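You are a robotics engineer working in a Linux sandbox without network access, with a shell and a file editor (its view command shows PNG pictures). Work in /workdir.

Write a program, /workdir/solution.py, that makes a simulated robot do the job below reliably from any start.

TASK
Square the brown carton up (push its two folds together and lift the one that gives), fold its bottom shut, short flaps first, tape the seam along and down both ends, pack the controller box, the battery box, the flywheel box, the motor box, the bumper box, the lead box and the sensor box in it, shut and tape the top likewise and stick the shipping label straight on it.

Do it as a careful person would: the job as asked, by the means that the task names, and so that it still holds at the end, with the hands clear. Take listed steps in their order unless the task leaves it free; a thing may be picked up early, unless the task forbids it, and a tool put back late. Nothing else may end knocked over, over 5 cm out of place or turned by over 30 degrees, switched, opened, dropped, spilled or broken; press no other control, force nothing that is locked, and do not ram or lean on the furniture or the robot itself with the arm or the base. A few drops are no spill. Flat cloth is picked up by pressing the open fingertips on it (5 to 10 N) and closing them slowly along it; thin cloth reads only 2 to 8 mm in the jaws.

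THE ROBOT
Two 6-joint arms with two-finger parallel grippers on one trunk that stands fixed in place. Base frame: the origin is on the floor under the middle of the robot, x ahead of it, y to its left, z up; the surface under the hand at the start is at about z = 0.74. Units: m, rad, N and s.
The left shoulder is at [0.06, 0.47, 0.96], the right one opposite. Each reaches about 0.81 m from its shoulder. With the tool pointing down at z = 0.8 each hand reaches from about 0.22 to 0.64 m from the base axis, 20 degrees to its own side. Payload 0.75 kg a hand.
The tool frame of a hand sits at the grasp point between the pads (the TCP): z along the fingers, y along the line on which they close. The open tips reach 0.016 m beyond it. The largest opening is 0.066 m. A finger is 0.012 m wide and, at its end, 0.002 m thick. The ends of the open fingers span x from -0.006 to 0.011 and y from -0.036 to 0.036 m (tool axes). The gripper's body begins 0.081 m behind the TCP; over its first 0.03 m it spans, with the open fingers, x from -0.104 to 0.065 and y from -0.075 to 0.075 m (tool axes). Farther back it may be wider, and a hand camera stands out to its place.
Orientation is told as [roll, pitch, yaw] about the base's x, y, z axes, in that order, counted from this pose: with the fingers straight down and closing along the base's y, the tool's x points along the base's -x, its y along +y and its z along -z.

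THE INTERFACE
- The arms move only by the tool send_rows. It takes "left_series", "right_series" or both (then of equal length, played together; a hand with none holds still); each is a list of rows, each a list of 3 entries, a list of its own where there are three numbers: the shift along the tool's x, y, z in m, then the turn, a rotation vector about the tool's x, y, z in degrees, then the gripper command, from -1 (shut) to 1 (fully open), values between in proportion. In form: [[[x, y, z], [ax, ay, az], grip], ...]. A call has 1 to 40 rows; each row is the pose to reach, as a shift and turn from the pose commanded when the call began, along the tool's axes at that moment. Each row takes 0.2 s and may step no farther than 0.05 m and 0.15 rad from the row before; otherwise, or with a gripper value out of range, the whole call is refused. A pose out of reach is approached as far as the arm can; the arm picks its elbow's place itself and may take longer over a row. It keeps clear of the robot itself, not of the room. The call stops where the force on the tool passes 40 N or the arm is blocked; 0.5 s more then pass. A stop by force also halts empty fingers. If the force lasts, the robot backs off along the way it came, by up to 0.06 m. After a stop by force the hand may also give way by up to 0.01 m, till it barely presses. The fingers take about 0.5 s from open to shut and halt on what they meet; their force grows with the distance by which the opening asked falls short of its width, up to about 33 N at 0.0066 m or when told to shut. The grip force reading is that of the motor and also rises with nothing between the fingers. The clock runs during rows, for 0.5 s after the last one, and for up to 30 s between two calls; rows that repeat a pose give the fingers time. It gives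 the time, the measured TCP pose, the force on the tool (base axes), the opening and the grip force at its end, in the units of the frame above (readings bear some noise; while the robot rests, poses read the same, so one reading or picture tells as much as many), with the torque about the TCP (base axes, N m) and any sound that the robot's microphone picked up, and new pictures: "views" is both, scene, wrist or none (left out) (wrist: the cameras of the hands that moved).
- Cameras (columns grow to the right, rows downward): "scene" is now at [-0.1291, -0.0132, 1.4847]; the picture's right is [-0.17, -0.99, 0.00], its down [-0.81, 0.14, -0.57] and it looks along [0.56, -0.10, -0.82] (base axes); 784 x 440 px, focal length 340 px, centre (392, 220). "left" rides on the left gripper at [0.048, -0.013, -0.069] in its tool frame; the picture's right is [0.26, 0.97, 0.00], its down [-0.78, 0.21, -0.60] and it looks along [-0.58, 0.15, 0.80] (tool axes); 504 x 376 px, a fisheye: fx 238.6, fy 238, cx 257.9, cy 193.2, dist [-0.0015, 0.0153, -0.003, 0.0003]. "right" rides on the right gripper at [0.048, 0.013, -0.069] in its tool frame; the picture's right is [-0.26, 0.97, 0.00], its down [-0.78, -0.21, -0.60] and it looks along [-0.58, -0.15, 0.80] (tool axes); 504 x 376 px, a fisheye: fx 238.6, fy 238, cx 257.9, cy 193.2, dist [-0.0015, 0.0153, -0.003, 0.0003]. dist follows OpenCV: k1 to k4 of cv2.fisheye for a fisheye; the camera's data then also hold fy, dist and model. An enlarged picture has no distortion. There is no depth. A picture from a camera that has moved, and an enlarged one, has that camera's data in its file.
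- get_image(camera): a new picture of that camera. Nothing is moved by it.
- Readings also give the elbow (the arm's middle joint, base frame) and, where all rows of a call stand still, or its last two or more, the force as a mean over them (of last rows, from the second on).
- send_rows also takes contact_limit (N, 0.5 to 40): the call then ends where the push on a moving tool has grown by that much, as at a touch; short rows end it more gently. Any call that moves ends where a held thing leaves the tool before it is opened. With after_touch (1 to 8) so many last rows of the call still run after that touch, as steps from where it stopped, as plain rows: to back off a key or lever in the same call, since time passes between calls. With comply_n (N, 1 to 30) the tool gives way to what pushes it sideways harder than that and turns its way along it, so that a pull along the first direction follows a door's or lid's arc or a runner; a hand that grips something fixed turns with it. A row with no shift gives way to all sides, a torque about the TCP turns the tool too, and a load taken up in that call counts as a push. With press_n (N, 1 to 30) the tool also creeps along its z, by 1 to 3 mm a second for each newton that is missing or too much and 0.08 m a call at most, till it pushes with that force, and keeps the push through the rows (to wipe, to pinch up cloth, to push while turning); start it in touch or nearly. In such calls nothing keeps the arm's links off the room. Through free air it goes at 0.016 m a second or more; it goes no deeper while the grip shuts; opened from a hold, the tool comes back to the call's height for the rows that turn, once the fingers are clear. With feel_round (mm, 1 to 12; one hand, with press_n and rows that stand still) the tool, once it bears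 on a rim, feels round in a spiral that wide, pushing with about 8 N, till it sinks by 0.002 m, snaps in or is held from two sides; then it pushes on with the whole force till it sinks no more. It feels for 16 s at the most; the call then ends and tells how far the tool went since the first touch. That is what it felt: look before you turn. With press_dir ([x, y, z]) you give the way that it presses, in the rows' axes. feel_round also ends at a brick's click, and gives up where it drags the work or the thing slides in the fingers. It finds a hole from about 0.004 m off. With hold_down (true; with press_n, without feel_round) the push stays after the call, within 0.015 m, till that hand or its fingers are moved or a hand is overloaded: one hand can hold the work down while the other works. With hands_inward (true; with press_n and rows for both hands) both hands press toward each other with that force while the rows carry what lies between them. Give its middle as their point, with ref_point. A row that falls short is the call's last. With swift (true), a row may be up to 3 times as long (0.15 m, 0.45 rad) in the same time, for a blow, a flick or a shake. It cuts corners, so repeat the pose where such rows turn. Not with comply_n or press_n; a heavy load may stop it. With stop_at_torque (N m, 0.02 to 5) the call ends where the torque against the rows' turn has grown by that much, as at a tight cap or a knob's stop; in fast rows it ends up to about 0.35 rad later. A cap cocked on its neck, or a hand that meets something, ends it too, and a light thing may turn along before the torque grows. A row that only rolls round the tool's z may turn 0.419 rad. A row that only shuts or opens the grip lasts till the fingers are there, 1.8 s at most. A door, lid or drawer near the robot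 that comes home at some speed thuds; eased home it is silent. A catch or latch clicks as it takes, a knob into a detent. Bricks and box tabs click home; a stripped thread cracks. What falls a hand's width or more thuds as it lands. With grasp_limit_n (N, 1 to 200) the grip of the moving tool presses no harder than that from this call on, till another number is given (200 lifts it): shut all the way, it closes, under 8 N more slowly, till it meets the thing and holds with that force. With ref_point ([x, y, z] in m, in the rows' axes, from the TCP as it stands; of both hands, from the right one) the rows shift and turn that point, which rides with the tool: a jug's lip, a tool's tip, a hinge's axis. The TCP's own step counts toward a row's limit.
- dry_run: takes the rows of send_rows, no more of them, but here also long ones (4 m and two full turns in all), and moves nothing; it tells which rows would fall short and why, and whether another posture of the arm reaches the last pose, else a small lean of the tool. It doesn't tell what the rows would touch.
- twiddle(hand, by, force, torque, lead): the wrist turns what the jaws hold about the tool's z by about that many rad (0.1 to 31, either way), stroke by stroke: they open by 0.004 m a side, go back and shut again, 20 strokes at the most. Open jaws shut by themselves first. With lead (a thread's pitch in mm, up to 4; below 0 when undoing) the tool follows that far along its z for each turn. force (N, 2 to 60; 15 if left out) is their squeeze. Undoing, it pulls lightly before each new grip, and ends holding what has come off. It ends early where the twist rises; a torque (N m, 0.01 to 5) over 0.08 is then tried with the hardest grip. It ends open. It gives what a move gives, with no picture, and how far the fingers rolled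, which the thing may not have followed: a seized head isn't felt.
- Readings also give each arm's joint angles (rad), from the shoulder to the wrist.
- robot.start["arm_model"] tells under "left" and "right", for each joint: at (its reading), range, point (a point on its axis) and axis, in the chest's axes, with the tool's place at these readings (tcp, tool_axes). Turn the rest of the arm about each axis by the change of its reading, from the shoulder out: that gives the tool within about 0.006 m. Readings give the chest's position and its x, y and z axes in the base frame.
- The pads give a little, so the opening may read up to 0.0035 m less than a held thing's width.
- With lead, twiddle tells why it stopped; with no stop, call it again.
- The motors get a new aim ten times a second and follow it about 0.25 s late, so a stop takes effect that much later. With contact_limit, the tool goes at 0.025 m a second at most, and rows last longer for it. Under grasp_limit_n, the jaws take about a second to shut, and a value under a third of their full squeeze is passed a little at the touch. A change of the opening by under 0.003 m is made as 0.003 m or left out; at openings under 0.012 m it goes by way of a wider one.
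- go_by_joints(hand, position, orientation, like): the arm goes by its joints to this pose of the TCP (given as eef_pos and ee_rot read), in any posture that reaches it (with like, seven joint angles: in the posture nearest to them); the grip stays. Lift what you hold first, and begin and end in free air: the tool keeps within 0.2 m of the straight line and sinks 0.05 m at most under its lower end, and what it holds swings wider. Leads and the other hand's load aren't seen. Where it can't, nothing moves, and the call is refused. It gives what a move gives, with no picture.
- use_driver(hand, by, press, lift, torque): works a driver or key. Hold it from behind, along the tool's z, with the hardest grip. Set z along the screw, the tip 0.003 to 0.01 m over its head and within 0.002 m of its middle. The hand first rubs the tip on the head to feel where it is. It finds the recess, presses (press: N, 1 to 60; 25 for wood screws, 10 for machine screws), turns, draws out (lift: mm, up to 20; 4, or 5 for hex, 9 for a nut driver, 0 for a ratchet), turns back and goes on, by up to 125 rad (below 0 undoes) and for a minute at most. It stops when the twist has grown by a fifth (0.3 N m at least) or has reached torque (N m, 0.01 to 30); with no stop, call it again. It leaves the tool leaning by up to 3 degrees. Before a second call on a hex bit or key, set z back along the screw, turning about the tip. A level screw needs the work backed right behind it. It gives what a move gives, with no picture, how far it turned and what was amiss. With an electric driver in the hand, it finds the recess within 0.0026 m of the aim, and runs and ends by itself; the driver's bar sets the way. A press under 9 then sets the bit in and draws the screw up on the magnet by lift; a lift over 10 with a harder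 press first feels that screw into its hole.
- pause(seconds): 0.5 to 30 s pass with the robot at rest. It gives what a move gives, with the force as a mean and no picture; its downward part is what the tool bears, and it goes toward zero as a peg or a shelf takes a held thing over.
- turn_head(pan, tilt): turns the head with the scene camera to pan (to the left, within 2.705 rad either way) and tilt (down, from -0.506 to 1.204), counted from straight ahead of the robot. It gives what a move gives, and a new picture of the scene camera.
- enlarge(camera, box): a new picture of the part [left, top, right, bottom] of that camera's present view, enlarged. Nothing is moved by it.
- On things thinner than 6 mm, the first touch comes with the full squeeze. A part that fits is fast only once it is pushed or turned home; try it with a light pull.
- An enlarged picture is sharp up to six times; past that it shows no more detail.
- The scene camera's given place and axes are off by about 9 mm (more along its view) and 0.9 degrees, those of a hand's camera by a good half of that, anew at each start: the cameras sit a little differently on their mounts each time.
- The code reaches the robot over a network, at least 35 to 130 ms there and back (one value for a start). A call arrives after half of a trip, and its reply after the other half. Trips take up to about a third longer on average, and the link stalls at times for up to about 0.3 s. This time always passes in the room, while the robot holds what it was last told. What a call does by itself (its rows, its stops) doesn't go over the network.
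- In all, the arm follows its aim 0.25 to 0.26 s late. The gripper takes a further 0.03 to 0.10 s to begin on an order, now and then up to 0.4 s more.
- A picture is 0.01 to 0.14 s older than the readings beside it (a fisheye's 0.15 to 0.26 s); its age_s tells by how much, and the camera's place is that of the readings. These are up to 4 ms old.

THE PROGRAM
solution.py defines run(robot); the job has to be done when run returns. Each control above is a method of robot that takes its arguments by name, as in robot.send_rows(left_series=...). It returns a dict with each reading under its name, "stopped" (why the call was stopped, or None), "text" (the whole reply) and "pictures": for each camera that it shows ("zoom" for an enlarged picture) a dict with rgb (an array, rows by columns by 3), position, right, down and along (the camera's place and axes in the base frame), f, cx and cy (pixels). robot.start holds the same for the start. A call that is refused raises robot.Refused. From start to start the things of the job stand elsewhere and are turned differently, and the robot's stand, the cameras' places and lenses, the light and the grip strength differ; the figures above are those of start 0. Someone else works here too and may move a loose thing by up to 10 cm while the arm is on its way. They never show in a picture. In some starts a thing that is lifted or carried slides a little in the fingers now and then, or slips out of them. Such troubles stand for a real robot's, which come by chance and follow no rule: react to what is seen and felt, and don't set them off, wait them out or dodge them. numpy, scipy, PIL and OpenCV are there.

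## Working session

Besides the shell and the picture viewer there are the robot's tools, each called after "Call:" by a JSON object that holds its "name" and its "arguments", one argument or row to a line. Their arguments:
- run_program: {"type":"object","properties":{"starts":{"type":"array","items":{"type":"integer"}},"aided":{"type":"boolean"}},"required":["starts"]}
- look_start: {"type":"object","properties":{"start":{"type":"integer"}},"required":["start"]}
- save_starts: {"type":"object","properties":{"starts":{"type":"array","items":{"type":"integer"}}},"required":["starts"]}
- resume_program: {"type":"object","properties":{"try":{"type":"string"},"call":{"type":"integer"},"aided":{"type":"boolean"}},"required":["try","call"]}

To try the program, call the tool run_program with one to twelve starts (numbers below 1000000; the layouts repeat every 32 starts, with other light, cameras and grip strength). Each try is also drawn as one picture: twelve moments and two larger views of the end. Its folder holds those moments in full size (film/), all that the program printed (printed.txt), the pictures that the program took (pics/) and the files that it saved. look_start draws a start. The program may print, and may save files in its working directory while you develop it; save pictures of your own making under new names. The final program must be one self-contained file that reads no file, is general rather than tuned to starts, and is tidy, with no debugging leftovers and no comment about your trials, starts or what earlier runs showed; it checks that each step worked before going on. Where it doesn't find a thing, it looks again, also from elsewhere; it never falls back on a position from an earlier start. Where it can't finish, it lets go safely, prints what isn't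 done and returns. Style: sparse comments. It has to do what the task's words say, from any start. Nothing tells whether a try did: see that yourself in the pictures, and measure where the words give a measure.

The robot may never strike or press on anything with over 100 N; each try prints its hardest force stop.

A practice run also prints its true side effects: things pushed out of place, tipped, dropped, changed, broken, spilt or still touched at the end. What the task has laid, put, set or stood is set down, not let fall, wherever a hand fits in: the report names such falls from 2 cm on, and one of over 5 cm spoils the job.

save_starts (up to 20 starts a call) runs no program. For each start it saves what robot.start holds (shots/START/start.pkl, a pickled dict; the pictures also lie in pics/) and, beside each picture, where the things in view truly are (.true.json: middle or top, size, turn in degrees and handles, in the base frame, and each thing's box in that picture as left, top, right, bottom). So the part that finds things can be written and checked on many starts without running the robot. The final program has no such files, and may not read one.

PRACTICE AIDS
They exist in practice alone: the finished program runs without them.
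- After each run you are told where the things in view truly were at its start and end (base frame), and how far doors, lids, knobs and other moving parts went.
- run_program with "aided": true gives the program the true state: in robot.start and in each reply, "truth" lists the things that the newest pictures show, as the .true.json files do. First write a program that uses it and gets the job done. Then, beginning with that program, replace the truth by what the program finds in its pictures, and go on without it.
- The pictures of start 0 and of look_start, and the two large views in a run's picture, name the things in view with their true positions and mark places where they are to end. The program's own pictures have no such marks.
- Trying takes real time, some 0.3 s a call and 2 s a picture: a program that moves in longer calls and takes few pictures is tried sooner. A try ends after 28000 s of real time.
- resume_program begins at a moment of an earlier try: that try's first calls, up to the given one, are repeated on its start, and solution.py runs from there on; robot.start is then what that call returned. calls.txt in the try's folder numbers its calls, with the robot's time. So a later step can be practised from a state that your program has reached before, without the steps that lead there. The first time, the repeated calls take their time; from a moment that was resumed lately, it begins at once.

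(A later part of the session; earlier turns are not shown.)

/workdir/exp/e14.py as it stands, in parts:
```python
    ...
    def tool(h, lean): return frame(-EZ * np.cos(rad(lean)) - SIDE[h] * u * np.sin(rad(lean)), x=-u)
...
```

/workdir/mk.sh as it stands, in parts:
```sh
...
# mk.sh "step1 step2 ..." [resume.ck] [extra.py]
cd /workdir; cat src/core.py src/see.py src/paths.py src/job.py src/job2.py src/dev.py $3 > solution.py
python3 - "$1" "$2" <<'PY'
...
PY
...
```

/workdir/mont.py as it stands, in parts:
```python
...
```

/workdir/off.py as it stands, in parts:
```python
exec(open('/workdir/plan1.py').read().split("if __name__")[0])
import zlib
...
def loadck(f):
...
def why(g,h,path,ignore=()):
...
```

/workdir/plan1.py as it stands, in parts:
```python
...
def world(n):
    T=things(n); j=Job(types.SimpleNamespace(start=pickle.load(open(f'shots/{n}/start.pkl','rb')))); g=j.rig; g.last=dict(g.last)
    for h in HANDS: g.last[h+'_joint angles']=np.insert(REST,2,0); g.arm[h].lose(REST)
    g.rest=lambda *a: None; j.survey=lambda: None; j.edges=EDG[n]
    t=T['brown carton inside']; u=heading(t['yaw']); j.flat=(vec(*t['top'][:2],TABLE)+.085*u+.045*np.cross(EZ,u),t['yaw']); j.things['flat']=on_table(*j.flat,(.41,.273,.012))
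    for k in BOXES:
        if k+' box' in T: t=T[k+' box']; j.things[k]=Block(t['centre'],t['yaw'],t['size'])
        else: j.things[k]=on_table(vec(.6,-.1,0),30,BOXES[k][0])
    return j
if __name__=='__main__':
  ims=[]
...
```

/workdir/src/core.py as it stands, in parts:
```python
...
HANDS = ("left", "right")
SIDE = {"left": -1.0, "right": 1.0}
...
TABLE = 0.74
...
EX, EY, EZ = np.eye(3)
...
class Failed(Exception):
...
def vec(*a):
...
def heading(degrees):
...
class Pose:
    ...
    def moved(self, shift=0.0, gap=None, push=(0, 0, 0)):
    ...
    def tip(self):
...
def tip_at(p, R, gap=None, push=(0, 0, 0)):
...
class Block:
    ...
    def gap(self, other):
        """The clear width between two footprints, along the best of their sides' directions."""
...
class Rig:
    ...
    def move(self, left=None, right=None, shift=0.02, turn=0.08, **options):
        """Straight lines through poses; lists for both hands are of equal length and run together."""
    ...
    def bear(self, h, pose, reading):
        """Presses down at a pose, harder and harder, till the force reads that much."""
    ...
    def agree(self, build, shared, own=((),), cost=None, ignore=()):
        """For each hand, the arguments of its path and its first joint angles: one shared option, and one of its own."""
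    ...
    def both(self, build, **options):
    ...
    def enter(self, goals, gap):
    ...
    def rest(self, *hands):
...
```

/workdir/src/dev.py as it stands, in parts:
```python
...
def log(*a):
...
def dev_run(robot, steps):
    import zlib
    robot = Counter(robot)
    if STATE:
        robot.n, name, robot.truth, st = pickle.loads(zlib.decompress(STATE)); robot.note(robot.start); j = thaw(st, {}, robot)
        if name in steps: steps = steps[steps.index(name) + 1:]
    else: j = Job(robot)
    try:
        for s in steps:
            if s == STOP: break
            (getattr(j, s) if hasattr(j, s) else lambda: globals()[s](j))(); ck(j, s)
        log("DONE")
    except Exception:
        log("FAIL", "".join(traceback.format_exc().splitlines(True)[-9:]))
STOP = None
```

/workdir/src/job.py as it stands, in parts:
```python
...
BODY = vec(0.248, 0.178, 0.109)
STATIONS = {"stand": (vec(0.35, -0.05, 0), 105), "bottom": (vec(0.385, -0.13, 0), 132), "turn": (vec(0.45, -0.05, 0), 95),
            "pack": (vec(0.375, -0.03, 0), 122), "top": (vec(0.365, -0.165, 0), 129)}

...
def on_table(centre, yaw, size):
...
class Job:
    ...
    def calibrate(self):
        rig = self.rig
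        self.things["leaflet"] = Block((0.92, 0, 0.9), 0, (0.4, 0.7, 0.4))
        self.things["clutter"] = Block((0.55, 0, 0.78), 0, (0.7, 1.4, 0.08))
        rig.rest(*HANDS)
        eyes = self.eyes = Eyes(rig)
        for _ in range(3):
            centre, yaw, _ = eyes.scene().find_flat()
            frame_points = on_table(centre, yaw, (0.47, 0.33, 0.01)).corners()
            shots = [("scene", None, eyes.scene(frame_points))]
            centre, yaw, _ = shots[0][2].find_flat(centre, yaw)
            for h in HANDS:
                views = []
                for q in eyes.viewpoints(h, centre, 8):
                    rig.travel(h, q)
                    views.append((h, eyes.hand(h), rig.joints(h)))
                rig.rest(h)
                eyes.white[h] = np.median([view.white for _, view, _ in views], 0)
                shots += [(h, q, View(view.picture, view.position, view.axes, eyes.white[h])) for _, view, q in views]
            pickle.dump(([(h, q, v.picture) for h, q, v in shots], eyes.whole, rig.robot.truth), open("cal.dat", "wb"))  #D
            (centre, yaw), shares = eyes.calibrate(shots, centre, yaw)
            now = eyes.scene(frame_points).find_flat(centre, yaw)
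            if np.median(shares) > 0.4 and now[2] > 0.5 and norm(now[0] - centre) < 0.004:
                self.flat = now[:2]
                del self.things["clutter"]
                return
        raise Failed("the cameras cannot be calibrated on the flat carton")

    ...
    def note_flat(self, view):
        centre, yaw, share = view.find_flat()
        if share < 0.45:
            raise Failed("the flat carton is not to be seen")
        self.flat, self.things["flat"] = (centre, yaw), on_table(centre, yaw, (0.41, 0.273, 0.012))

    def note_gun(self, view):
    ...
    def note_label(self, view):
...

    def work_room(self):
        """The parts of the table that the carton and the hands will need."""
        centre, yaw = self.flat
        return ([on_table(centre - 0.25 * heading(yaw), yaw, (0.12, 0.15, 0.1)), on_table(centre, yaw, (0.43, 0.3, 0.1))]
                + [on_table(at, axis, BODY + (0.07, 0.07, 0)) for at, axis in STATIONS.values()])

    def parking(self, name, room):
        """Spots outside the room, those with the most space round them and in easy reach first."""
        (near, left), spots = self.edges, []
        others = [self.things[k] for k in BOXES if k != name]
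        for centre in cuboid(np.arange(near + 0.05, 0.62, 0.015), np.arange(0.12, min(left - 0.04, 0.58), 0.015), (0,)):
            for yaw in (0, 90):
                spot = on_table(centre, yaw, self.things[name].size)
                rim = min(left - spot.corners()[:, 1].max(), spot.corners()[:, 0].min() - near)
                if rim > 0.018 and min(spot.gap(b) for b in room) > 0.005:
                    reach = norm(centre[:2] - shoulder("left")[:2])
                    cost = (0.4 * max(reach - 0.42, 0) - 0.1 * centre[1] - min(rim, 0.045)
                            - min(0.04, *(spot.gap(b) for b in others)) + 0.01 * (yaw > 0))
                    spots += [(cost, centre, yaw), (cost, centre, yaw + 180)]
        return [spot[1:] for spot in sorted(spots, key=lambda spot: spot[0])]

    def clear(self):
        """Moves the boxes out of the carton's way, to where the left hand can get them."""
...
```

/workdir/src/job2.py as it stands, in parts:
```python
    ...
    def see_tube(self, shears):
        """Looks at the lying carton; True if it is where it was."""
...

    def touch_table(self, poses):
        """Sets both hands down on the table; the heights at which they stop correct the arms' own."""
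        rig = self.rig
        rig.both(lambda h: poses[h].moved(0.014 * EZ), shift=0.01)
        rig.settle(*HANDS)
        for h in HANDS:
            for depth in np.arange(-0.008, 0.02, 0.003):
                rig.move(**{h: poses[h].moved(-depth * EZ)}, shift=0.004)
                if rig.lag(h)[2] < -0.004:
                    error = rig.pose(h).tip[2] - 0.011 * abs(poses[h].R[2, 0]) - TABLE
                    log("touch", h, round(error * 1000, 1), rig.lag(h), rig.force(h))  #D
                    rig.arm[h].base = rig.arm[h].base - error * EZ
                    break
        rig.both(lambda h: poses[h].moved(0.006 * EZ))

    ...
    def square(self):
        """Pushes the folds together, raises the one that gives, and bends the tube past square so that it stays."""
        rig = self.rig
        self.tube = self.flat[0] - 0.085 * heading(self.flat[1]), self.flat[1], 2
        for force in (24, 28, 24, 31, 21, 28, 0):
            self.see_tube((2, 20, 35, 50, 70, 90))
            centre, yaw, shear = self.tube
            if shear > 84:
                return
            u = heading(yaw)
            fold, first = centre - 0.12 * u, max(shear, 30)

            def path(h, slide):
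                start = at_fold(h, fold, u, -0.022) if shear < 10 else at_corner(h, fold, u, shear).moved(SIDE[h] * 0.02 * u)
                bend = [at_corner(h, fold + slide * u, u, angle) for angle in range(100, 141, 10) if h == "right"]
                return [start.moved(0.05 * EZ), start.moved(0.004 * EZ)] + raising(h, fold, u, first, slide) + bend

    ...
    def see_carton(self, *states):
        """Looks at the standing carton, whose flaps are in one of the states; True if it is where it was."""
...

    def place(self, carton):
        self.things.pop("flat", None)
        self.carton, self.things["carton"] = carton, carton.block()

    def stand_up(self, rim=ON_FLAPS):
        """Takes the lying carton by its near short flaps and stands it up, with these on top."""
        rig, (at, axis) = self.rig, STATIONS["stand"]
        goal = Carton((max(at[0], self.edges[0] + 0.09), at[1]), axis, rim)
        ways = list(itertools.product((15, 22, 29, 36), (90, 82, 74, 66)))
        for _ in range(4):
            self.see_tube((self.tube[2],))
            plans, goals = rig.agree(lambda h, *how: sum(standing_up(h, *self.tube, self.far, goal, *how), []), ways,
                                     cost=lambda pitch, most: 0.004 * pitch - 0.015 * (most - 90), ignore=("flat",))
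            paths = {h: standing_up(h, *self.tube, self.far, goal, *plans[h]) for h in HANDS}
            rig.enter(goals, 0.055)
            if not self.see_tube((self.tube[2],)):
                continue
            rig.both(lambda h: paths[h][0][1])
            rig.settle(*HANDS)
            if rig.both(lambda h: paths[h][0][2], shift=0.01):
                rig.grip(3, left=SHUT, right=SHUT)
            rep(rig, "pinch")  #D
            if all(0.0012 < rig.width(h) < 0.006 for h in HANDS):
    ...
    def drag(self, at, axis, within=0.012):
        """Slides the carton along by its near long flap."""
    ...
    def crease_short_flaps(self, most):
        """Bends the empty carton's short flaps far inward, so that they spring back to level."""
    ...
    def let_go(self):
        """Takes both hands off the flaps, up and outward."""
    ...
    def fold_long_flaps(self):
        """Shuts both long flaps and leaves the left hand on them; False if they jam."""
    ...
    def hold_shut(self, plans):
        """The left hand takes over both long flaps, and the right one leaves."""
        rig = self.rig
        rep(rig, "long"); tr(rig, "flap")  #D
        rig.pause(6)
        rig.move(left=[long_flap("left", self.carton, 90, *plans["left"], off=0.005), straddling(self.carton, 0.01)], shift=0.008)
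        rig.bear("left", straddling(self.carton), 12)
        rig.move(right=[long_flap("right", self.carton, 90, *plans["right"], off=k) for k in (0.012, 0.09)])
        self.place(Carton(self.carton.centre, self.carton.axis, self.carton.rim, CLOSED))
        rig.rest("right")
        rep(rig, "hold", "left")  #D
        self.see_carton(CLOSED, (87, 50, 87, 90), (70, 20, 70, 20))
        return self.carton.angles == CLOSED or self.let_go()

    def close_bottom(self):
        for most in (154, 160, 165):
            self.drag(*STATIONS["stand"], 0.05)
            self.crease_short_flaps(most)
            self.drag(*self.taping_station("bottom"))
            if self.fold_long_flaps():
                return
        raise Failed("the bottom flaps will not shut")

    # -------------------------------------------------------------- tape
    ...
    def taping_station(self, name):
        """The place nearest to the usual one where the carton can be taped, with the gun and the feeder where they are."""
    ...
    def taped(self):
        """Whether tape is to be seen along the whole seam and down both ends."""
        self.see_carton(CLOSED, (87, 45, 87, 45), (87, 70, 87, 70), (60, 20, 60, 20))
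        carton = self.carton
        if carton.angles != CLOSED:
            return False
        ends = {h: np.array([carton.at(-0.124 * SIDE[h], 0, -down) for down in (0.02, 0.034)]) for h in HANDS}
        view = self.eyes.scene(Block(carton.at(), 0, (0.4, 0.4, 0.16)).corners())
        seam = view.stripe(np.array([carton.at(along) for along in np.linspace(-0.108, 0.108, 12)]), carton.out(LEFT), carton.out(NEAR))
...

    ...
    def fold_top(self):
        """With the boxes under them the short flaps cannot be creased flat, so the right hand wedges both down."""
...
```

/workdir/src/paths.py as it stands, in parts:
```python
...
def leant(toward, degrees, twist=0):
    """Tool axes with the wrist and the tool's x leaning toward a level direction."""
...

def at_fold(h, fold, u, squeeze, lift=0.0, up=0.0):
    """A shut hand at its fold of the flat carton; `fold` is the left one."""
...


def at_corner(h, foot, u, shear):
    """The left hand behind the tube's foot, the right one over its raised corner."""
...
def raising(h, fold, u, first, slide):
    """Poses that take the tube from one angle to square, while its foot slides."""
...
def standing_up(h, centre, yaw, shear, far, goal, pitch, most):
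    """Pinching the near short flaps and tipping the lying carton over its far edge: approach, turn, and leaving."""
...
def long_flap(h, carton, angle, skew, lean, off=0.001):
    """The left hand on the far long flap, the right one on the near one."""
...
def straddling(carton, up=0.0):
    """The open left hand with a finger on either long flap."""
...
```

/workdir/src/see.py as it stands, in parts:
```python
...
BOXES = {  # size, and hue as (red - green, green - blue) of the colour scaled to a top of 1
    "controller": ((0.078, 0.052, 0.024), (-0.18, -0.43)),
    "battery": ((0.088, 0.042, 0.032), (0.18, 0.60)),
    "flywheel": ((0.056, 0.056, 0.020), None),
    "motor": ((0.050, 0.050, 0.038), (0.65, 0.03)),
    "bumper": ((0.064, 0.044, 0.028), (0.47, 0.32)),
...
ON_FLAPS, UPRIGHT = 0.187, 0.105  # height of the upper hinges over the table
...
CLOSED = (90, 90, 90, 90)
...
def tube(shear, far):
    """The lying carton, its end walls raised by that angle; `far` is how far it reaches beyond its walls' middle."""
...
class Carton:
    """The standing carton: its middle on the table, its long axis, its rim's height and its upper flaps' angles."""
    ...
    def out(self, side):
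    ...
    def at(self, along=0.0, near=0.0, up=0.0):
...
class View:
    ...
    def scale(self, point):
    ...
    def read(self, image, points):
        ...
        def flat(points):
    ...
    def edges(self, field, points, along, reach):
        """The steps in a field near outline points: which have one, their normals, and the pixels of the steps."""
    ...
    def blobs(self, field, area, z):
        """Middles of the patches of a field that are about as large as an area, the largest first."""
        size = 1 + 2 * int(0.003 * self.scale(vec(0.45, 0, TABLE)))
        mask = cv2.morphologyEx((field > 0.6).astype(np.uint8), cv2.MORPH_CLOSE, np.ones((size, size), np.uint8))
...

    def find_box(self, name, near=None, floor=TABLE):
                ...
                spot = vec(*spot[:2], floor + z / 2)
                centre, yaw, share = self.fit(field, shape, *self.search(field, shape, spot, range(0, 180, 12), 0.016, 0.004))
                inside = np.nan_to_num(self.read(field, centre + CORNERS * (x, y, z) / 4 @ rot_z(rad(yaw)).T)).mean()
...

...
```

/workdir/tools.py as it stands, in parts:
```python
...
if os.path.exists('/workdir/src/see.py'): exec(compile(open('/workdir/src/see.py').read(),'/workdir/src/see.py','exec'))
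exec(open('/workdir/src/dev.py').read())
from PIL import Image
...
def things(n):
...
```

Call:
{"name": "run_program", "arguments": {
  "starts": [0,1,2,3],
  "aided": true
}}

```text
start 0: the program ran to its end; ended at 721 s after 303 calls; force stops 0; side effects: none; picture: runs/090_start0/film.png
truly, at the start (base frame, m): controller box middle [0.504, 0.351, 0.752], turned -90.0 degrees; brown carton inside top [0.357, -0.026, 0.828], turned -94.0 degrees; battery box middle [0.346, 0.275, 0.756], turned 169.0 degrees; flywheel box middle [0.573, -0.086, 0.75], turned 89.0 degrees; motor box middle [0.469, 0.225, 0.759], turned -131.0 degrees; bumper box middle [0.613, 0.326, 0.754], turned -10.0 degrees; lead box middle [0.589, -0.2, 0.753], turned 131.0 degrees; sensor box middle [0.63, 0.07, 0.751], turned 156.0 degrees; shipping label middle [0.682, -0.331, 0.815], turned -88.0 degrees; brown carton front bottom flap middle [0.308, -0.022, 0.742], turned to 0.0 degrees (shut 90.0, open 0.0); brown carton back bottom flap middle [0.295, -0.191, 0.752], turned to 0.0 degrees (shut 90.0, open 0.0); brown carton left bottom flap middle [0.315, 0.013, 0.749], turned to 0.0 degrees (shut 90.0, open 0.0); brown carton back wall middle [0.388, -0.199, 0.752], turned to 178.0 degrees (shut 90.0, open 0.0); brown carton left wall middle [0.404, 0.006, 0.749], turned to 2.0 degrees (shut 90.0, open 0.0); brown carton left top flap middle [0.494, -0.001, 0.749], turned to 0.0 degrees (shut 90.0, open 0.0); brown carton front top flap middle [0.495, -0.037, 0.742], turned to 0.0 degrees (shut 90.0, open 0.0)
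truly, at the end (base frame, m): brown carton middle [0.309, -0.185, 0.876], turned -47.0 degrees; controller box middle [0.504, 0.351, 0.752], turned -90.0 degrees; battery box middle [0.346, 0.275, 0.756], turned 169.0 degrees; flywheel box middle [0.423, 0.421, 0.75], turned -89.0 degrees; motor box middle [0.317, 0.421, 0.759], turned 91.0 degrees; bumper box middle [0.613, 0.326, 0.754], turned -10.0 degrees; lead box middle [0.364, 0.348, 0.753], turned -179.0 degrees; sensor box middle [0.63, 0.07, 0.751], turned 156.0 degrees; shipping label middle [0.682, -0.331, 0.815], turned -88.0 degrees; red tape gun middle [0.462, -0.432, 0.769], turned -13.0 degrees; brown carton right wall middle [0.456, -0.215, 0.876], turned to 89.8 degrees (shut 90.0, open 0.0); brown carton right bottom flap middle [0.426, -0.183, 0.92], turned to 93.9 degrees (shut 90.0, open 0.0); brown carton front bottom flap middle [0.334, -0.162, 0.953], turned to 53.4 degrees (shut 90.0, open 0.0)
truly, parts that move: brown carton front bottom flap turns from 90 (shut) to 0 (open) degrees: 0 at the start, 0 to 90.4 on the way, 53.4 at the end; brown carton back bottom flap turns from 90 (shut) to 0 (open) degrees: 0 at the start, -0.5 to 90.4 on the way, 53.4 at the end; brown carton left bottom flap turns from 90 (shut) to 0 (open) degrees: 0 at the start, 0 to 154 on the way, 93.6 at the end; brown carton back wall turns from 90 (shut) to 0 (open) degrees: 178 at the start, 45 to 178 on the way, 90.2 at the end; brown carton left wall turns from 90 (shut) to 0 (open) degrees: 2 at the start, 2 to 95.5 on the way, 89.8 at the end; brown carton left top flap turns from 90 (shut) to 0 (open) degrees: 0 at the start, 0 to 0 on the way, 0 at the end; brown carton front top flap turns from 90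 (shut) to 0 (open) degrees: 0 at the start, 0 to 1.4 on the way, 1.4 at the end; brown carton right bottom flap turns from 90 (shut) to 0 (open) degrees: -0 at the start, -0.6 to 154.5 on the way, 93.9 at the end

start 1: the program ran to its end; ended at 360 s after 167 calls; force stops 0; side effects: none; picture: runs/090_start1/film.png
truly, at the start (base frame, m): controller box middle [0.465, 0.075, 0.752], turned -106.0 degrees; brown carton inside top [0.372, -0.105, 0.828], turned -90.0 degrees; battery box middle [0.331, 0.24, 0.756], turned 174.0 degrees; flywheel box middle [0.632, -0.171, 0.75], turned 14.0 degrees; motor box middle [0.287, 0.041, 0.759], turned -163.0 degrees; bumper box middle [0.338, 0.142, 0.754], turned -97.0 degrees; lead box middle [0.565, 0.105, 0.753], turned 107.0 degrees; sensor box middle [0.627, 0.19, 0.751], turned 164.0 degrees; shipping label middle [0.673, -0.392, 0.815], turned -104.0 degrees; brown carton left bottom flap middle [0.327, -0.07, 0.749], turned to 0.0 degrees (shut 90.0, open 0.0); brown carton left wall middle [0.417, -0.07, 0.749], turned to 2.0 degrees (shut 90.0, open 0.0); brown carton front bottom flap middle [0.323, -0.105, 0.742], turned to 0.0 degrees (shut 90.0, open 0.0); brown carton left top flap middle [0.507, -0.07, 0.749], turned to 0.0 degrees (shut 90.0, open 0.0); brown carton back bottom flap middle [0.323, -0.275, 0.752], turned to 0.0 degrees (shut 90.0, open 0.0); brown carton front top flap middle [0.511, -0.105, 0.742], turned to 0.0 degrees (shut 90.0, open 0.0); brown carton back wall middle [0.417, -0.275, 0.752], turned to 178.0 degrees (shut 90.0, open 0.0)
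truly, at the end (base frame, m): brown carton middle [0.417, -0.105, 0.742], turned -90.0 degrees; controller box middle [0.463, 0.277, 0.752], turned -179.0 degrees; brown carton inside top [0.372, -0.105, 0.828], turned -90.0 degrees; battery box middle [0.331, 0.24, 0.756], turned 174.0 degrees; flywheel box middle [0.448, 0.185, 0.75], turned -179.0 degrees; motor box middle [0.537, 0.366, 0.759], turned 91.0 degrees; bumper box middle [0.31, 0.364, 0.754], turned -178.0 degrees; lead box middle [0.441, 0.363, 0.753], turned 1.0 degrees; sensor box middle [0.627, 0.19, 0.751], turned 164.0 degrees; shipping label middle [0.673, -0.392, 0.815], turned -104.0 degrees; red tape gun middle [0.452, -0.477, 0.769], turned 3.0 degrees; brown carton right bottom flap middle [0.327, -0.31, 0.745], turned to -0.0 degrees (shut 90.0, open 0.0); brown carton right wall middle [0.417, -0.31, 0.745], turned to 2.0 degrees (shut 90.0, open 0.0); brown carton back bottom flap middle [0.323, -0.275, 0.752], turned to 0.0 degrees (shut 90.0, open 0.0); brown carton back wall middle [0.417, -0.275, 0.752], turned to 178.0 degrees (shut 90.0, open 0.0); brown carton right top flap middle [0.507, -0.31, 0.745], turned to -0.0 degrees (shut 90.0, open 0.0)
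truly, parts that move: brown carton left bottom flap turns from 90 (shut) to 0 (open) degrees: 0 at the start, 0 to 0.3 on the way, 0.3 at the end; brown carton left wall turns from 90 (shut) to 0 (open) degrees: 2 at the start, 2 to 2 on the way, 2 at the end; brown carton front bottom flap turns from 90 (shut) to 0 (open) degrees: 0 at the start, 0 to 0 on the way, 0 at the end; brown carton left top flap turns from 90 (shut) to 0 (open) degrees: 0 at the start, 0 to 0 on the way, 0 at the end; brown carton back bottom flap turns from 90 (shut) to 0 (open) degrees: 0 at the start, 0 to 0 on the way, 0 at the end; brown carton front top flap turns from 90 (shut) to 0 (open) degrees: 0 at the start, 0 to 0 on the way, -0 at the end; brown carton back wall turns from 90 (shut) to 0 (open) degrees: 178 at the start, 178 to 178 on the way, 178 at the end; brown carton right bottom flap turns from 90 (shut) to 0 (open) degrees: -0 at the start, -0 to -0 on the way, -0 at the end

start 2: the program ran to its end; ended at 181 s after 69 calls; force stops 0; side effects: none; picture: runs/090_start2/film.png
truly, at the start (base frame, m): brown carton middle [0.376, -0.067, 0.742], turned -92.0 degrees; controller box middle [0.386, 0.13, 0.752], turned 84.0 degrees; brown carton inside top [0.332, -0.066, 0.828], turned -92.0 degrees; battery box middle [0.32, 0.267, 0.756], turned 79.0 degrees; flywheel box middle [0.592, 0.249, 0.75], turned 153.0 degrees; motor box middle [0.303, 0.11, 0.759], turned -119.0 degrees; bumper box middle [0.469, 0.324, 0.754], turned 142.0 degrees; lead box middle [0.539, 0.07, 0.753], turned 148.0 degrees; sensor box middle [0.465, 0.179, 0.751], turned 143.0 degrees; shipping label middle [0.675, -0.374, 0.815], turned -58.0 degrees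; brown carton left bottom flap middle [0.287, -0.029, 0.749], turned to 0.0 degrees (shut 90.0, open 0.0); brown carton front bottom flap middle [0.282, -0.064, 0.742], turned to 0.0 degrees (shut 90.0, open 0.0); brown carton left wall middle [0.377, -0.032, 0.749], turned to 2.0 degrees (shut 90.0, open 0.0); brown carton back bottom flap middle [0.277, -0.234, 0.752], turned to 0.0 degrees (shut 90.0, open 0.0); brown carton back wall middle [0.371, -0.237, 0.752], turned to 178.0 degrees (shut 90.0, open 0.0); brown carton left top flap middle [0.467, -0.035, 0.749], turned to 0.0 degrees (shut 90.0, open 0.0)
truly, at the end (base frame, m): controller box middle [0.386, 0.13, 0.752], turned 84.0 degrees; brown carton inside top [0.332, -0.066, 0.828], turned -92.0 degrees; battery box middle [0.32, 0.267, 0.756], turned 79.0 degrees; flywheel box middle [0.592, 0.249, 0.75], turned 153.0 degrees; motor box middle [0.303, 0.11, 0.759], turned -119.0 degrees; bumper box middle [0.469, 0.324, 0.754], turned 142.0 degrees; lead box middle [0.539, 0.07, 0.753], turned 148.0 degrees; sensor box middle [0.465, 0.179, 0.751], turned 143.0 degrees; shipping label middle [0.675, -0.374, 0.815], turned -58.0 degrees; red tape gun middle [0.428, -0.441, 0.769], turned 9.0 degrees; brown carton right wall middle [0.37, -0.272, 0.745], turned to 2.0 degrees (shut 90.0, open 0.0); brown carton right bottom flap middle [0.28, -0.269, 0.745], turned to -0.0 degrees (shut 90.0, open 0.0)
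truly, parts that move: brown carton left bottom flap turns from 90 (shut) to 0 (open) degrees: 0 at the start, 0 to 0 on the way, 0 at the end; brown carton front bottom flap turns from 90 (shut) to 0 (open) degrees: 0 at the start, 0 to 0 on the way, 0 at the end; brown carton left wall turns from 90 (shut) to 0 (open) degrees: 2 at the start, 2 to 2 on the way, 2 at the end; brown carton back bottom flap turns from 90 (shut) to 0 (open) degrees: 0 at the start, 0 to 0 on the way, 0 at the end; brown carton back wall turns from 90 (shut) to 0 (open) degrees: 178 at the start, 178 to 178 on the way, 178 at the end; brown carton left top flap turns from 90 (shut) to 0 (open) degrees: 0 at the start, 0 to 0 on the way, 0 at the end; brown carton right bottom flap turns from 90 (shut) to 0 (open) degrees: -0 at the start, -0 to -0 on the way, -0 at the end; brown carton front top flap turns from 90 (shut) to 0 (open) degrees: 0 at the start, 0 to 0 on the way, 0 at the end

start 3: the program ran to its end; ended at 242 s after 106 calls; force stops 0; side effects: none; picture: runs/090_start3/film.png
truly, at the start (base frame, m): brown carton middle [0.489, -0.05, 0.742], turned -92.0 degrees; controller box middle [0.505, 0.13, 0.752], turned -101.0 degrees; brown carton inside top [0.444, -0.049, 0.828], turned -92.0 degrees; battery box middle [0.381, 0.266, 0.756], turned 0.0 degrees; flywheel box middle [0.304, 0.369, 0.75], turned 136.0 degrees; motor box middle [0.312, 0.184, 0.759], turned 14.0 degrees; bumper box middle [0.422, 0.351, 0.754], turned 41.0 degrees; lead box middle [0.595, 0.228, 0.753], turned -96.0 degrees; sensor box middle [0.404, 0.164, 0.751], turned 42.0 degrees; shipping label middle [0.668, -0.286, 0.815], turned -66.0 degrees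; brown carton front bottom flap middle [0.395, -0.048, 0.742], turned to 0.0 degrees (shut 90.0, open 0.0); brown carton left bottom flap middle [0.4, -0.013, 0.749], turned to 0.0 degrees (shut 90.0, open 0.0); brown carton back bottom flap middle [0.39, -0.217, 0.752], turned to 0.0 degrees (shut 90.0, open 0.0); brown carton right bottom flap middle [0.393, -0.253, 0.745], turned to -0.0 degrees (shut 90.0, open 0.0); brown carton left wall middle [0.49, -0.015, 0.749], turned to 2.0 degrees (shut 90.0, open 0.0); brown carton back wall middle [0.484, -0.22, 0.752], turned to 178.0 degrees (shut 90.0, open 0.0)
truly, at the end (base frame, m): brown carton middle [0.489, -0.05, 0.742], turned -92.0 degrees; controller box middle [0.421, 0.48, 0.752], turned 1.0 degrees; brown carton inside top [0.444, -0.049, 0.828], turned -92.0 degrees; battery box middle [0.381, 0.266, 0.756], turned 0.0 degrees; flywheel box middle [0.304, 0.369, 0.75], turned 136.0 degrees; motor box middle [0.312, 0.184, 0.759], turned 14.0 degrees; bumper box middle [0.422, 0.351, 0.754], turned 41.0 degrees; lead box middle [0.595, 0.228, 0.753], turned -96.0 degrees; sensor box middle [0.314, 0.478, 0.751], turned 91.0 degrees; shipping label middle [0.668, -0.286, 0.815], turned -66.0 degrees; red tape gun middle [0.433, -0.413, 0.769], turned 0.0 degrees
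truly, parts that move: brown carton front bottom flap turns from 90 (shut) to 0 (open) degrees: 0 at the start, 0 to 0 on the way, 0 at the end; brown carton left bottom flap turns from 90 (shut) to 0 (open) degrees: 0 at the start, 0 to 0 on the way, 0 at the end; brown carton back bottom flap turns from 90 (shut) to 0 (open) degrees: 0 at the start, 0 to 0 on the way, 0 at the end; brown carton right bottom flap turns from 90 (shut) to 0 (open) degrees: -0 at the start, -0 to -0 on the way, -0 at the end; brown carton left wall turns from 90 (shut) to 0 (open) degrees: 2 at the start, 2 to 2 on the way, 2 at the end; brown carton back wall turns from 90 (shut) to 0 (open) degrees: 178 at the start, 178 to 178 on the way, 178 at the end; brown carton left top flap turns from 90 (shut) to 0 (open) degrees: 0 at the start, 0 to 0 on the way, 0 at the end; brown carton front top flap turns from 90 (shut) to 0 (open) degrees: 0 at the start, 0 to 0 on the way, 0 at the end
```

```bash
cd /workdir && cat > l.sh <<'E'
#!/bin/bash
# l.sh RUNGLOB [lines] : logs (X exclude, G include, W width)
cd /workdir; for R in $(ls -d runs/${1}*); do echo "== $R"; cut -c1-${W:-170} $R/log.txt | grep -Ev "${X:-^$}" | grep -E "${G:-.}" | tail -${2:-40}; done
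E
python3 - <<'E'
s=open('/workdir/src/dev.py').read()
s=s.replace('''log("FAIL", "".join(traceback.format_exc().splitlines(True)[-9:]))''','''import sys; e = sys.exc_info(); log(f"FAIL #{robot.n}", ">".join(f"{f.name}:{f.lineno}" for f in traceback.extract_tb(e[2])[1:]), repr(e[1]))''')
open('/workdir/src/dev.py','w').write(s)
E
X='~~|\^\^|^    [a-z(]' ./l.sh 090_start0 42; X='~~|\^\^|^    [a-z(]' ./l.sh '090_start[123]' 9
```

```text
== runs/090_start0
agree 1.76 {'left': (30, 41), 'right': (0, 41)}
   carton [ 0.381 -0.13 ] 132 (87, 0, 87, 0) share 0.85 err [ 4. -2.] 0 tilt None bw90 lb94 lw90 rb94 rw90
  flap 0 lead {'left': 0, 'right': 0} 0.1 -0.5
  flap 9 lead {'left': 3, 'right': 0} 1.7 0.6
  flap 18 lead {'left': 9, 'right': 0} 8.1 6.6
  flap 27 lead {'left': 16, 'right': 1} 16.6 14.5
  flap 36 lead {'left': 18, 'right': 2} 25.4 28.2
  flap 45 lead {'left': 18, 'right': 1} 35.4 38.7
  flap 54 lead {'left': 19, 'right': 2} 43.1 46.9
  flap 63 lead {'left': 17, 'right': 3} 52.7 61.2
  flap 72 lead {'left': 19, 'right': 3} 64.4 68.2
  flap 81 lead {'left': 16, 'right': 4} 74.5 82.0
  flap 90 lead {'left': 14, 'right': 5} 85.3 90.4
long #248 t=587 l tip[ 0.37  -0.078  0.937] e[ 6. -0. 21.] r[-2. -1.  1.] F[ 2.  3. 16.] w0.0
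long #248 t=587 r tip[ 0.357 -0.132  0.935] e[ 3.  2. 11.] r[ 1. -1.  0.] F[-2. -2. 11.] w39.6
   T back b=90; back t=0; front b=90; front t=1; left b=94; left t=0; right b=94; right t=-0
hold #254 t=604 l tip[ 0.333 -0.078  0.937] e[-0.  0.  3.] r[-0. -0. -0.] F[ 1.  0. 14.] w65.7
   carton [ 0.381 -0.131] 135 (87, 50, 87, 90) share 0.76 err [ 7. -5.] 1 tilt None bb90 bw92 fb90 lb94 lw88 rb94 rw90
   carton [ 0.377 -0.129] 134 (87, 50, 87, 90) share 0.87 err [ 5. -3.] 1 tilt None bb53 bw90 fb53 lb94 lw90 rb94 rw90
   carton [ 0.378 -0.129] 134 (87, 50, 87, 90) share 0.79 err [ 6. -3.] 1 tilt None bb53 bw90 fb53 lb94 lw90 rb94 rw90
drag (0, 0, 1)
pinch #264 t=626 r tip[ 0.313 -0.187  0.975] e[-1.  1. -2.] r[0. 0. 0.] F[ 0. -0.  1.] w0.0
   carton [ 0.377 -0.129] 134 (87, 50, 87, 90) share 0.84 err [ 5. -3.] 1 tilt None bb53 bw90 fb53 lb94 lw90 rb94 rw90
   carton [ 0.378 -0.129] 134 (87, 50, 87, 90) share 0.77 err [ 6. -3.] 1 tilt None bb53 bw90 fb53 lb94 lw90 rb94 rw90
drag (0, 0, 1)
pinch #273 t=648 r tip[ 0.313 -0.188  0.974] e[-2.  1. -3.] r[0. 0. 1.] F[1. 1. 1.] w0.0
   carton [ 0.377 -0.129] 134 (87, 50, 87, 90) share 0.85 err [ 5. -3.] 1 tilt None bb53 bw90 fb53 lb94 lw90 rb94 rw90
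   carton [ 0.378 -0.129] 134 (87, 50, 87, 90) share 0.78 err [ 6. -3.] 1 tilt None bb53 bw90 fb53 lb94 lw90 rb94 rw90
drag (0, 0, 1)
pinch #282 t=669 r tip[ 0.314 -0.188  0.974] e[-1.  1. -3.] r[0. 0. 0.] F[1. 0. 2.] w0.0
   carton [ 0.377 -0.129] 134 (87, 50, 87, 90) share 0.85 err [ 5. -3.] 1 tilt None bb53 bw90 fb53 lb94 lw90 rb94 rw90
   carton [ 0.378 -0.129] 134 (87, 50, 87, 90) share 0.78 err [ 6. -3.] 1 tilt None bb53 bw90 fb53 lb94 lw90 rb94 rw90
drag (0, 0, 1)
pinch #291 t=690 r tip[ 0.313 -0.188  0.975] e[-1.  1. -2.] r[0. 0. 0.] F[-1. -1. -1.] w0.0
   carton [ 0.377 -0.129] 134 (87, 50, 87, 90) share 0.85 err [ 5. -3.] 1 tilt None bb53 bw90 fb53 lb94 lw90 rb94 rw90
   carton [ 0.378 -0.129] 134 (87, 50, 87, 90) share 0.78 err [ 6. -3.] 1 tilt None bb53 bw90 fb53 lb94 lw90 rb94 rw90
drag (0, 0, 1)
pinch #300 t=712 r tip[ 0.313 -0.188  0.974] e[-2.  1. -3.] r[0. 0. 0.] F[0. 0. 1.] w0.0
FAIL   File "solution.py", line 2258, in dev_run
  File "solution.py", line 1702, in close_bottom
  File "solution.py", line 1623, in drag
<run_path>.Failed: the carton cannot be brought to its place
== runs/090_start1
   grasp flywheel left (0, 10, 0) finger-truth y -1 box [ 4. -8.  4.] lag [-2. -3.  0.] w -0.9
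   see flywheel put [ 7. -5.  0.] yaw -1 share 1.00
survey con[12. -9.]0 bat[10. -8.]0 fly[ 9. -8.]0 mot[ 13. -10.]2 bum[11. -8.]-0 lea[12. -9.]-0 sen[ 12. -11.]1 gun[ 4. -3.]-0 label[  1. -11.]-1 [0.24 0.44]
CK clear #166 t=358
   tube [ 0.422 -0.112] -91 shear 2 share 0.99 err [ 5. -7.] -1 2.0 2.0
  File "solution.py", line 1528, in square
                             cost=lambda slide: 3 * abs((centre + slide * u)[1] + 0.06))
  File "solution.py", line 519, in agree
<run_path>.Failed: the two hands find no posture for their work
== runs/090_start2
   see flywheel far [ -4. -26.   0.] yaw -5 share 0.40
   see flywheel far [  97. -587.    0.] yaw -27 share 0.26
   see flywheel far [ -4. -27.   0.] yaw -4 share 0.41
   see flywheel far [ -4. -27.   0.] yaw -4 share 0.46
   see flywheel far [-386. -614.    0.] yaw 27 share 0.37
FAIL   File "solution.py", line 2258, in dev_run
  File "solution.py", line 1299, in survey
  File "solution.py", line 1331, in seek_box
<run_path>.Failed: the flywheel box is not to be seen
== runs/090_start3
   grasp controller left (0, 10, 0) finger-truth y 2 box [4. 1. 0.] lag [1. 1. 1.] w -1.8
   see controller put [4. 0. 0.] yaw -1 share 1.00
survey con[ 6. -0.]-1 bat[6. 1.]-0 fly[5. 0.]0 mot[5. 1.]1 bum[6. 1.]-1 lea[7. 2.]-1 sen[6. 1.]-1 gun[8. 6.]0 label[6. 2.]-1 [0.24 0.55]
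CK clear #105 t=239
   tube [ 0.492 -0.048] -91 shear 2 share 0.99 err [3. 3.] 1 2.0 2.0
  File "solution.py", line 1528, in square
                             cost=lambda slide: 3 * abs((centre + slide * u)[1] + 0.06))
  File "solution.py", line 519, in agree
<run_path>.Failed: the two hands find no posture for their work
```

```bash
cd /workdir && cat > /tmp/a.py <<'E'
exec(open('/workdir/off.py').read())
for n in (1,3):
  j=loadck(f'runs/090_start{n}/clear.ck'); g=j.rig
  centre,yaw=j.flat[0]-.085*heading(j.flat[1]),j.flat[1]; u=heading(yaw); fold=centre-.12*u
  for slide in (0,.06,.12):
    for h in HANDS:
      start=at_fold(h,fold,u,-.022); bend=[at_corner(h, fold + slide * u, u, angle) for angle in range(100, 141, 10) if h == "right"]
      P=[start.moved(0.05 * EZ), start.moved(0.004 * EZ)] + raising(h, fold, u, 30, slide) + bend
      print(n,slide,h,why(g,h,P,('flat','table')))
for n in range(16):
  j=world(n); print(n,j.flat[0][:2],j.flat[1],end=' | ')
E
python3 /tmp/a.py; ls runs/090_start2/pics | grep png | tail -6;  python3 mont.py pics/m.png 2 600 $(ls runs/090_start2/pics/*png | tail -6 | sed -n '1p;4p')
```

```text
1 0 left m0.34(j1@10/11) el1.34 w0.55@7 c17@10 | m0.34(j1@10/11) el1.34 w0.60@7 c17@10
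1 0 right m0.06(j1@17/18) el0.45 w0.69@2 c0@2 | m-0.22(j4@17/18) el0.45 w0.69@2 c0@2
1 0.06 left m0.25(j1@11/12) el1.26 w0.55@9 c42@2 | m0.25(j1@11/12) el1.26 w0.60@9 c42@2
1 0.06 right m0.35(j1@17/18) el1.03 w0.69@2 c0@2 | m0.07(j4@17/18) el1.03 w0.69@2 c0@2
1 0.12 left m0.11(j1@11/12) el1.05 w0.56@11 c42@2 | m0.11(j1@11/12) el1.05 w0.61@11 c42@2
1 0.12 right m0.51(j1@17/18) el1.34 w0.69@2 c0@2 | m0.11(j3@5/18) el1.34 w0.69@2 c0@2
3 0 left m0.27(j1@10/11) el1.19 w0.78@7 c42@10 | m0.27(j1@10/11) el1.19 w0.77@7 c42@10
3 0 right m-9.00(j1@13/18) el0.62 w0.91@2 c-14@2 | m-9.00(j1@13/18) el0.62 w0.88@2 c-14@2
3 0.06 left m0.19(j1@11/12) el1.12 w0.78@9 c74@2 | m0.19(j1@11/12) el1.12 w0.76@9 c74@2
3 0.06 right m-9.00(j1@15/18) el0.48 w0.91@2 c-14@2 | m-9.00(j1@15/18) el0.48 w0.88@2 c-14@2
3 0.12 left m0.07(j1@11/12) el0.92 w0.79@11 c74@2 | m0.07(j1@11/12) el0.92 w0.77@11 c74@2
3 0.12 right m0.01(j1@17/18) el0.37 w0.91@2 c-14@2 | m-0.18(j4@17/18) el0.37 w0.88@2 c-14@2
0 [ 0.396 -0.114] -94.0 | 1 [ 0.417 -0.19 ] -90.0 | 2 [ 0.374 -0.153] -92.0 | 3 [ 0.486 -0.136] -92.0 | 4 [ 0.384 -0.177] -99.0 | 5 [ 0.44  -0.111] -93.0 | 6 [ 0.429 -0.074] -97.0 | 7 [ 0.467 -0.04 ] -90.0 | 8 [ 0.392 -0.199] -72.0 | 9 [0.326 0.078] -85.0 | 10 [ 0.351 -0.181] -88.0 | 11 [ 0.417 -0.09 ] -90.0 | 12 [ 0.349 -0.096] -89.0 | 13 [ 0.409 -0.102] -92.0 | 14 [ 0.356 -0.15 ] -82.0 | 15 [ 0.417 -0.09 ] -90.0 | 085_zoom.png
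086_zoom.png
087_zoom.png
088_zoom.png
089_zoom.png
090_zoom.png
```

View /workdir/pics/m.png

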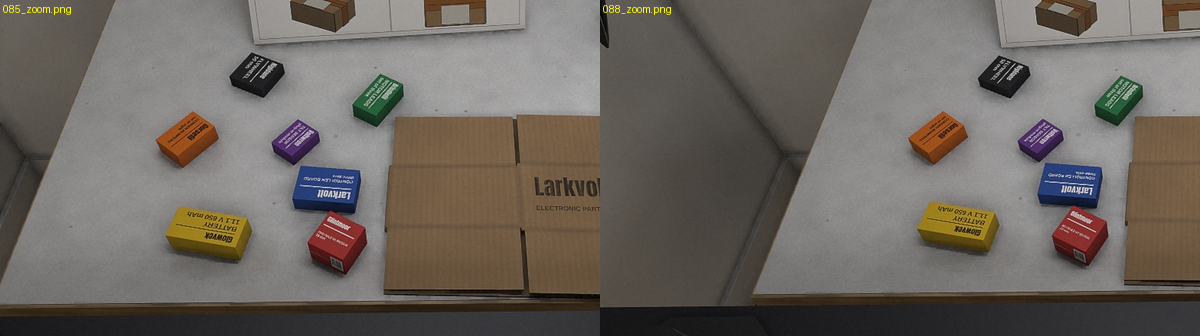

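```bash
cd /workdir && python3 - <<'E'
s=open('src/see.py').read()
s=s.replace("size = 1 + 2 * int(0.003 * self.scale(vec(0.45, 0, TABLE)))","size = 1 + 2 * int(0.005 * self.scale(vec(0.45, 0, TABLE)))")
s=s.replace("range(0, 180, 12), 0.016, 0.004))","range(0, 180, 12), 0.024, 0.004))")
open('src/see.py','w').write(s)
s=open('src/paths.py').read()
s=s.replace('''def at_fold(h,''','''def sliding(h, places, lean, twist):
    """Fingertips on top of the flat carton, which they take through these places."""
    def pose(centre, yaw, up=0.0, force=0.0):
        outward = SIDE[h] * heading(yaw)
        return tip_at(centre + 0.12 * outward + (0.014 + up) * EZ, leant(outward, lean, twist), 0.04, -force * EZ)

    return [pose(*places[0], 0.07), pose(*places[0], 0.01), *(pose(*place, 0, 9) for place in places), pose(*places[-1]), pose(*places[-1], 0.05)]


def at_fold(h,''')
open('src/paths.py','w').write(s)
s=open('src/job.py').read()
a=s.index('    def work_room(self):'); b=s.index('    def parking')
s=s[:a]+'''    def flat_way(self):
        """The places through which the flat carton goes to where it is opened, with room for a hand beside the gun."""
        (start, yaw), (goal, turned) = self.flat, STATIONS["open"]
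        tools = [self.things[k] for k in ("handle", "roll", "feeder") if k in self.things]
        goal = goal + TABLE * EZ
        while any(min(tool.gap(on_table(goal, turned, (0.43, 0.29, 0))), tool.gap(on_table(goal + 0.205 * heading(turned), turned, (0.1, 0.11, 0)))) < 0 for tool in tools):
            goal = goal + 0.005 * EY
        y = max(start[1], goal[1])
        return [(start, yaw), (vec(start[0], y, TABLE), yaw), (vec(goal[0], y, TABLE), turned), (goal, turned)]

    def work_room(self):
        """The parts of the table that the carton and the hands will need."""
        way = self.flat_way()
        centre, yaw = way[-1]
        return ([on_table(centre - 0.25 * heading(yaw), yaw, (0.12, 0.15, 0.1))] + [on_table(*place, (0.43, 0.3, 0.1)) for place in way]
                + [on_table(at, axis, BODY + (0.07, 0.07, 0)) for name, (at, axis) in STATIONS.items() if name != "open"])

'''+s[b:]
s=s.replace('''STATIONS = {"stand": (vec(0.35, -0.05, 0), 105), "bottom": (vec(0.385, -0.13, 0), 132), "turn": (vec(0.45, -0.05, 0), 95),
            "pack"''','''STATIONS = {"open": (vec(0.395, -0.11, 0), -92), "stand": (vec(0.35, -0.05, 0), 105), "bottom": (vec(0.385, -0.13, 0), 132),
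            "turn": (vec(0.45, -0.05, 0), 95), "pack"''')
s=s.replace('''        self.flat, self.things["flat"] = (centre, yaw), on_table(centre, yaw, (0.41, 0.273, 0.012))
''','''        self.flat, self.things["flat"] = (centre, yaw), on_table(centre, yaw, (0.41, 0.273, 0.012))
''')
open('src/job.py','w').write(s)
s=open('src/job2.py').read()
s=s.replace('''    def touch_table(self''','''    def slide_flat(self):
        rig = self.rig
        for _ in range(5):
            centre, yaw, _ = self.tube
            self.flat = centre + 0.085 * heading(yaw), yaw
            way = self.flat_way()
            off = way[-1][0] - self.flat[0]
            if abs(off[0]) < 0.015 and -0.03 < off[1] < 0.007 and abs(way[-1][1] - yaw) < 4:
                return
            plans, goals = rig.agree(lambda h, *how: sliding(h, way, *how), [()], list(itertools.product((-10, 0, 10, 20, 30), (0, 180))),
                                     lambda lean, twist: 0.004 * abs(lean), ("flat",))
            paths = {h: sliding(h, way, *plans[h]) for h in HANDS}
            rig.enter(goals, 0.04)
            if self.see_tube((2,)):
                rig.both(lambda h: paths[h][1])
                rig.both(lambda h: paths[h][2:], shift=0.008, turn=0.04)
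                self.tube = way[-1][0] - 0.085 * heading(way[-1][1]), way[-1][1], 2
            rig.rest(*HANDS)
            self.see_tube((2,))
        raise Failed("the flat carton cannot be brought to its place")

    def touch_table(self''')
s=s.replace('''            self.see_tube((2, 20, 35, 50, 70, 90))
''','''            self.see_tube((2, 20, 35, 50, 70, 90))
            if self.tube[2] < 10:
                self.slide_flat()
''')
s=s.replace('''        for most in (154, 160, 165):
            self.drag(*STATIONS["stand"], 0.05)
            self.crease_short_flaps(most)
            self.drag(*self.taping_station("bottom"))
            if self.fold_long_flaps():
                return
''','''        for most in (154, 160, 165):
            if self.see_flaps() < 30:
                self.drag(*STATIONS["stand"], 0.05)
                self.crease_short_flaps(most)
                self.drag(*self.taping_station("bottom"))
            if self.fold_long_flaps():
                return
''')
s=s.replace('''        for _ in range(3):
            self.drag(*self.taping_station("top"))
            if self.fold_long_flaps() if self.carton.angles[0] > 80 else self.fold_top():
                return
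            self.see_carton((0, 0, 0, 0), (60, 0, 60, 0), (70, 10, 70, 10), (87, 0, 87, 45), (87, 45, 87, 45))
''','''        for _ in range(4):
            if self.see_flaps() < 30:
                self.drag(*self.taping_station("top"))
            if self.fold_long_flaps() if min(self.carton.angles[::2]) > 80 else self.fold_top():
                return
''')
s=s.replace('''    def place(self, carton):''','''    def see_flaps(self):
        """Looks at how far the upper flaps are folded; gives the near one's angle."""
        self.see_carton(*((short, near, short, far) for short, near, far in (
            (0, 0, 0), (45, 0, 0), (70, 5, 5), (90, 0, 0), (87, 0, 50), (87, 50, 50), (87, 70, 70), (90, 90, 90))))
        return self.carton.angles[1]

    def place(self, carton):''')
s=s.replace('''        self.see_carton(CLOSED, (87, 45, 87, 45), (87, 70, 87, 70), (60, 20, 60, 20))
        carton = self.carton
        if carton.angles != CLOSED:
            return False
''','''        if self.see_flaps() < 90:
            return False
        carton = self.carton
''')
s=s.replace('''        rig.bear("left", straddling(self.carton), 12)
        rig.move(right=[long_flap("right", self.carton, 90, *plans["right"], off=k) for k in (0.012, 0.09)])
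''','''        rig.bear("left", straddling(self.carton), 12)
        heights = [rig.pose(h).tip[2] - self.carton.at()[2] for h in HANDS]
        rig.move(right=[long_flap("right", self.carton, 90, *plans["right"], off=k) for k in (0.012, 0.09)])
''')
s=s.replace('''        self.see_carton(CLOSED, (87, 50, 87, 90), (70, 20, 70, 20))
        return self.carton.angles == CLOSED or self.let_go()
''','''        log("heights", np.round(heights, 3))  #D
        self.see_carton()
        return max(heights) < 0.019 and rig.pose("left").tip[2] < self.carton.at()[2] + 0.019 or self.let_go()
''')
open('src/job2.py','w').write(s)
s=open('plan1.py').read()
s=s.replace("    return j\n","    t=T['red tape gun']; c=vec(*t['handles'][0][:2],TABLE); j.note_gun(types.SimpleNamespace(find_gun=lambda:(c,t['yaw'],1))); t=T['shipping label']; j.note_label(types.SimpleNamespace(find_label=lambda k:(vec(*t['centre'][:2],TABLE),t['yaw'],1)))\n    return j\n",1)
open('plan1.py','w').write(s)
E
./mk.sh "$(cat ALL)"; cat > /tmp/a.py <<'E'
exec(open('/workdir/off.py').read())
for n in range(16):
  j=world(n); g=j.rig; way=j.flat_way(); out=[]
  for k in BOXES: del j.things[k]
  try: plans,_=g.agree(lambda h, *how: sliding(h, way, *how), [()], list(itertools.product((-10, 0, 10, 20, 30), (0, 180))), lambda lean, twist: 0.004 * abs(lean), ("flat",)); out.append(list(plans.values()))
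  except Failed: out.append('NO SLIDE')
  centre,yaw=way[-1][0]-.085*heading(-92),-92; u=heading(yaw); fold=centre-.12*u
  def path(h,slide):
      start=at_fold(h,fold,u,-.022); bend=[at_corner(h, fold + slide * u, u, angle) for angle in range(100, 141, 10) if h == "right"]
      return [start.moved(0.05 * EZ), start.moved(0.004 * EZ)] + raising(h, fold, u, 30, slide) + bend
  try: plans,_=g.agree(path,[(s,) for s in np.arange(0,.21,.03)],ignore=('flat','table'),cost=lambda slide: 3 * abs((centre + slide * u)[1] + 0.06)); s=plans['left'][0]; out.append(round(s,2))
  except Failed: out.append('NO SQUARE'); s=0
  goal=Carton((max(.35,j.edges[0]+.09),-.05),105,ON_FLAPS)
  try: plans,_=g.agree(lambda h,*how: sum(standing_up(h,centre+s*u,yaw,90,.1365,goal,*how),[]),list(itertools.product((15,22,29,36),(90,82,74,66))),cost=lambda pitch, most: 0.004 * pitch - 0.015 * (most - 90), ignore=("flat",)); out.append(plans['left'])
  except Failed: out.append('NO STAND')
  print(n,way[0][0][:2],way[-1][0][1].round(3),*out)
E
python3 /tmp/a.py; python3 plan1.py | cut -c1-150
```

```text
Traceback (most recent call last):
  File "/tmp/a.py", line 3, in <module>
    j=world(n); g=j.rig; way=j.flat_way(); out=[]
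  File "<string>", line 14, in world
KeyError: 'red tape gun'
Traceback (most recent call last):
  File "/workdir/plan1.py", line 19, in <module>
    j=world(n); out=[]; t0=time.time(); im=np.full((240,420,3),255,np.uint8)
  File "/workdir/plan1.py", line 14, in world
    t=T['red tape gun']; c=vec(*t['handles'][0][:2],TABLE); j.note_gun(types.SimpleNamespace(find_gun=lambda:(c,t['yaw'],1))); t=T['shipping label']; j.note_label(types.SimpleNamespace(find_label=lambda k:(vec(*t['centre'][:2],TABLE),t['yaw'],1)))
      ~^^^^^^^^^^^^^^^^
KeyError: 'red tape gun'
```

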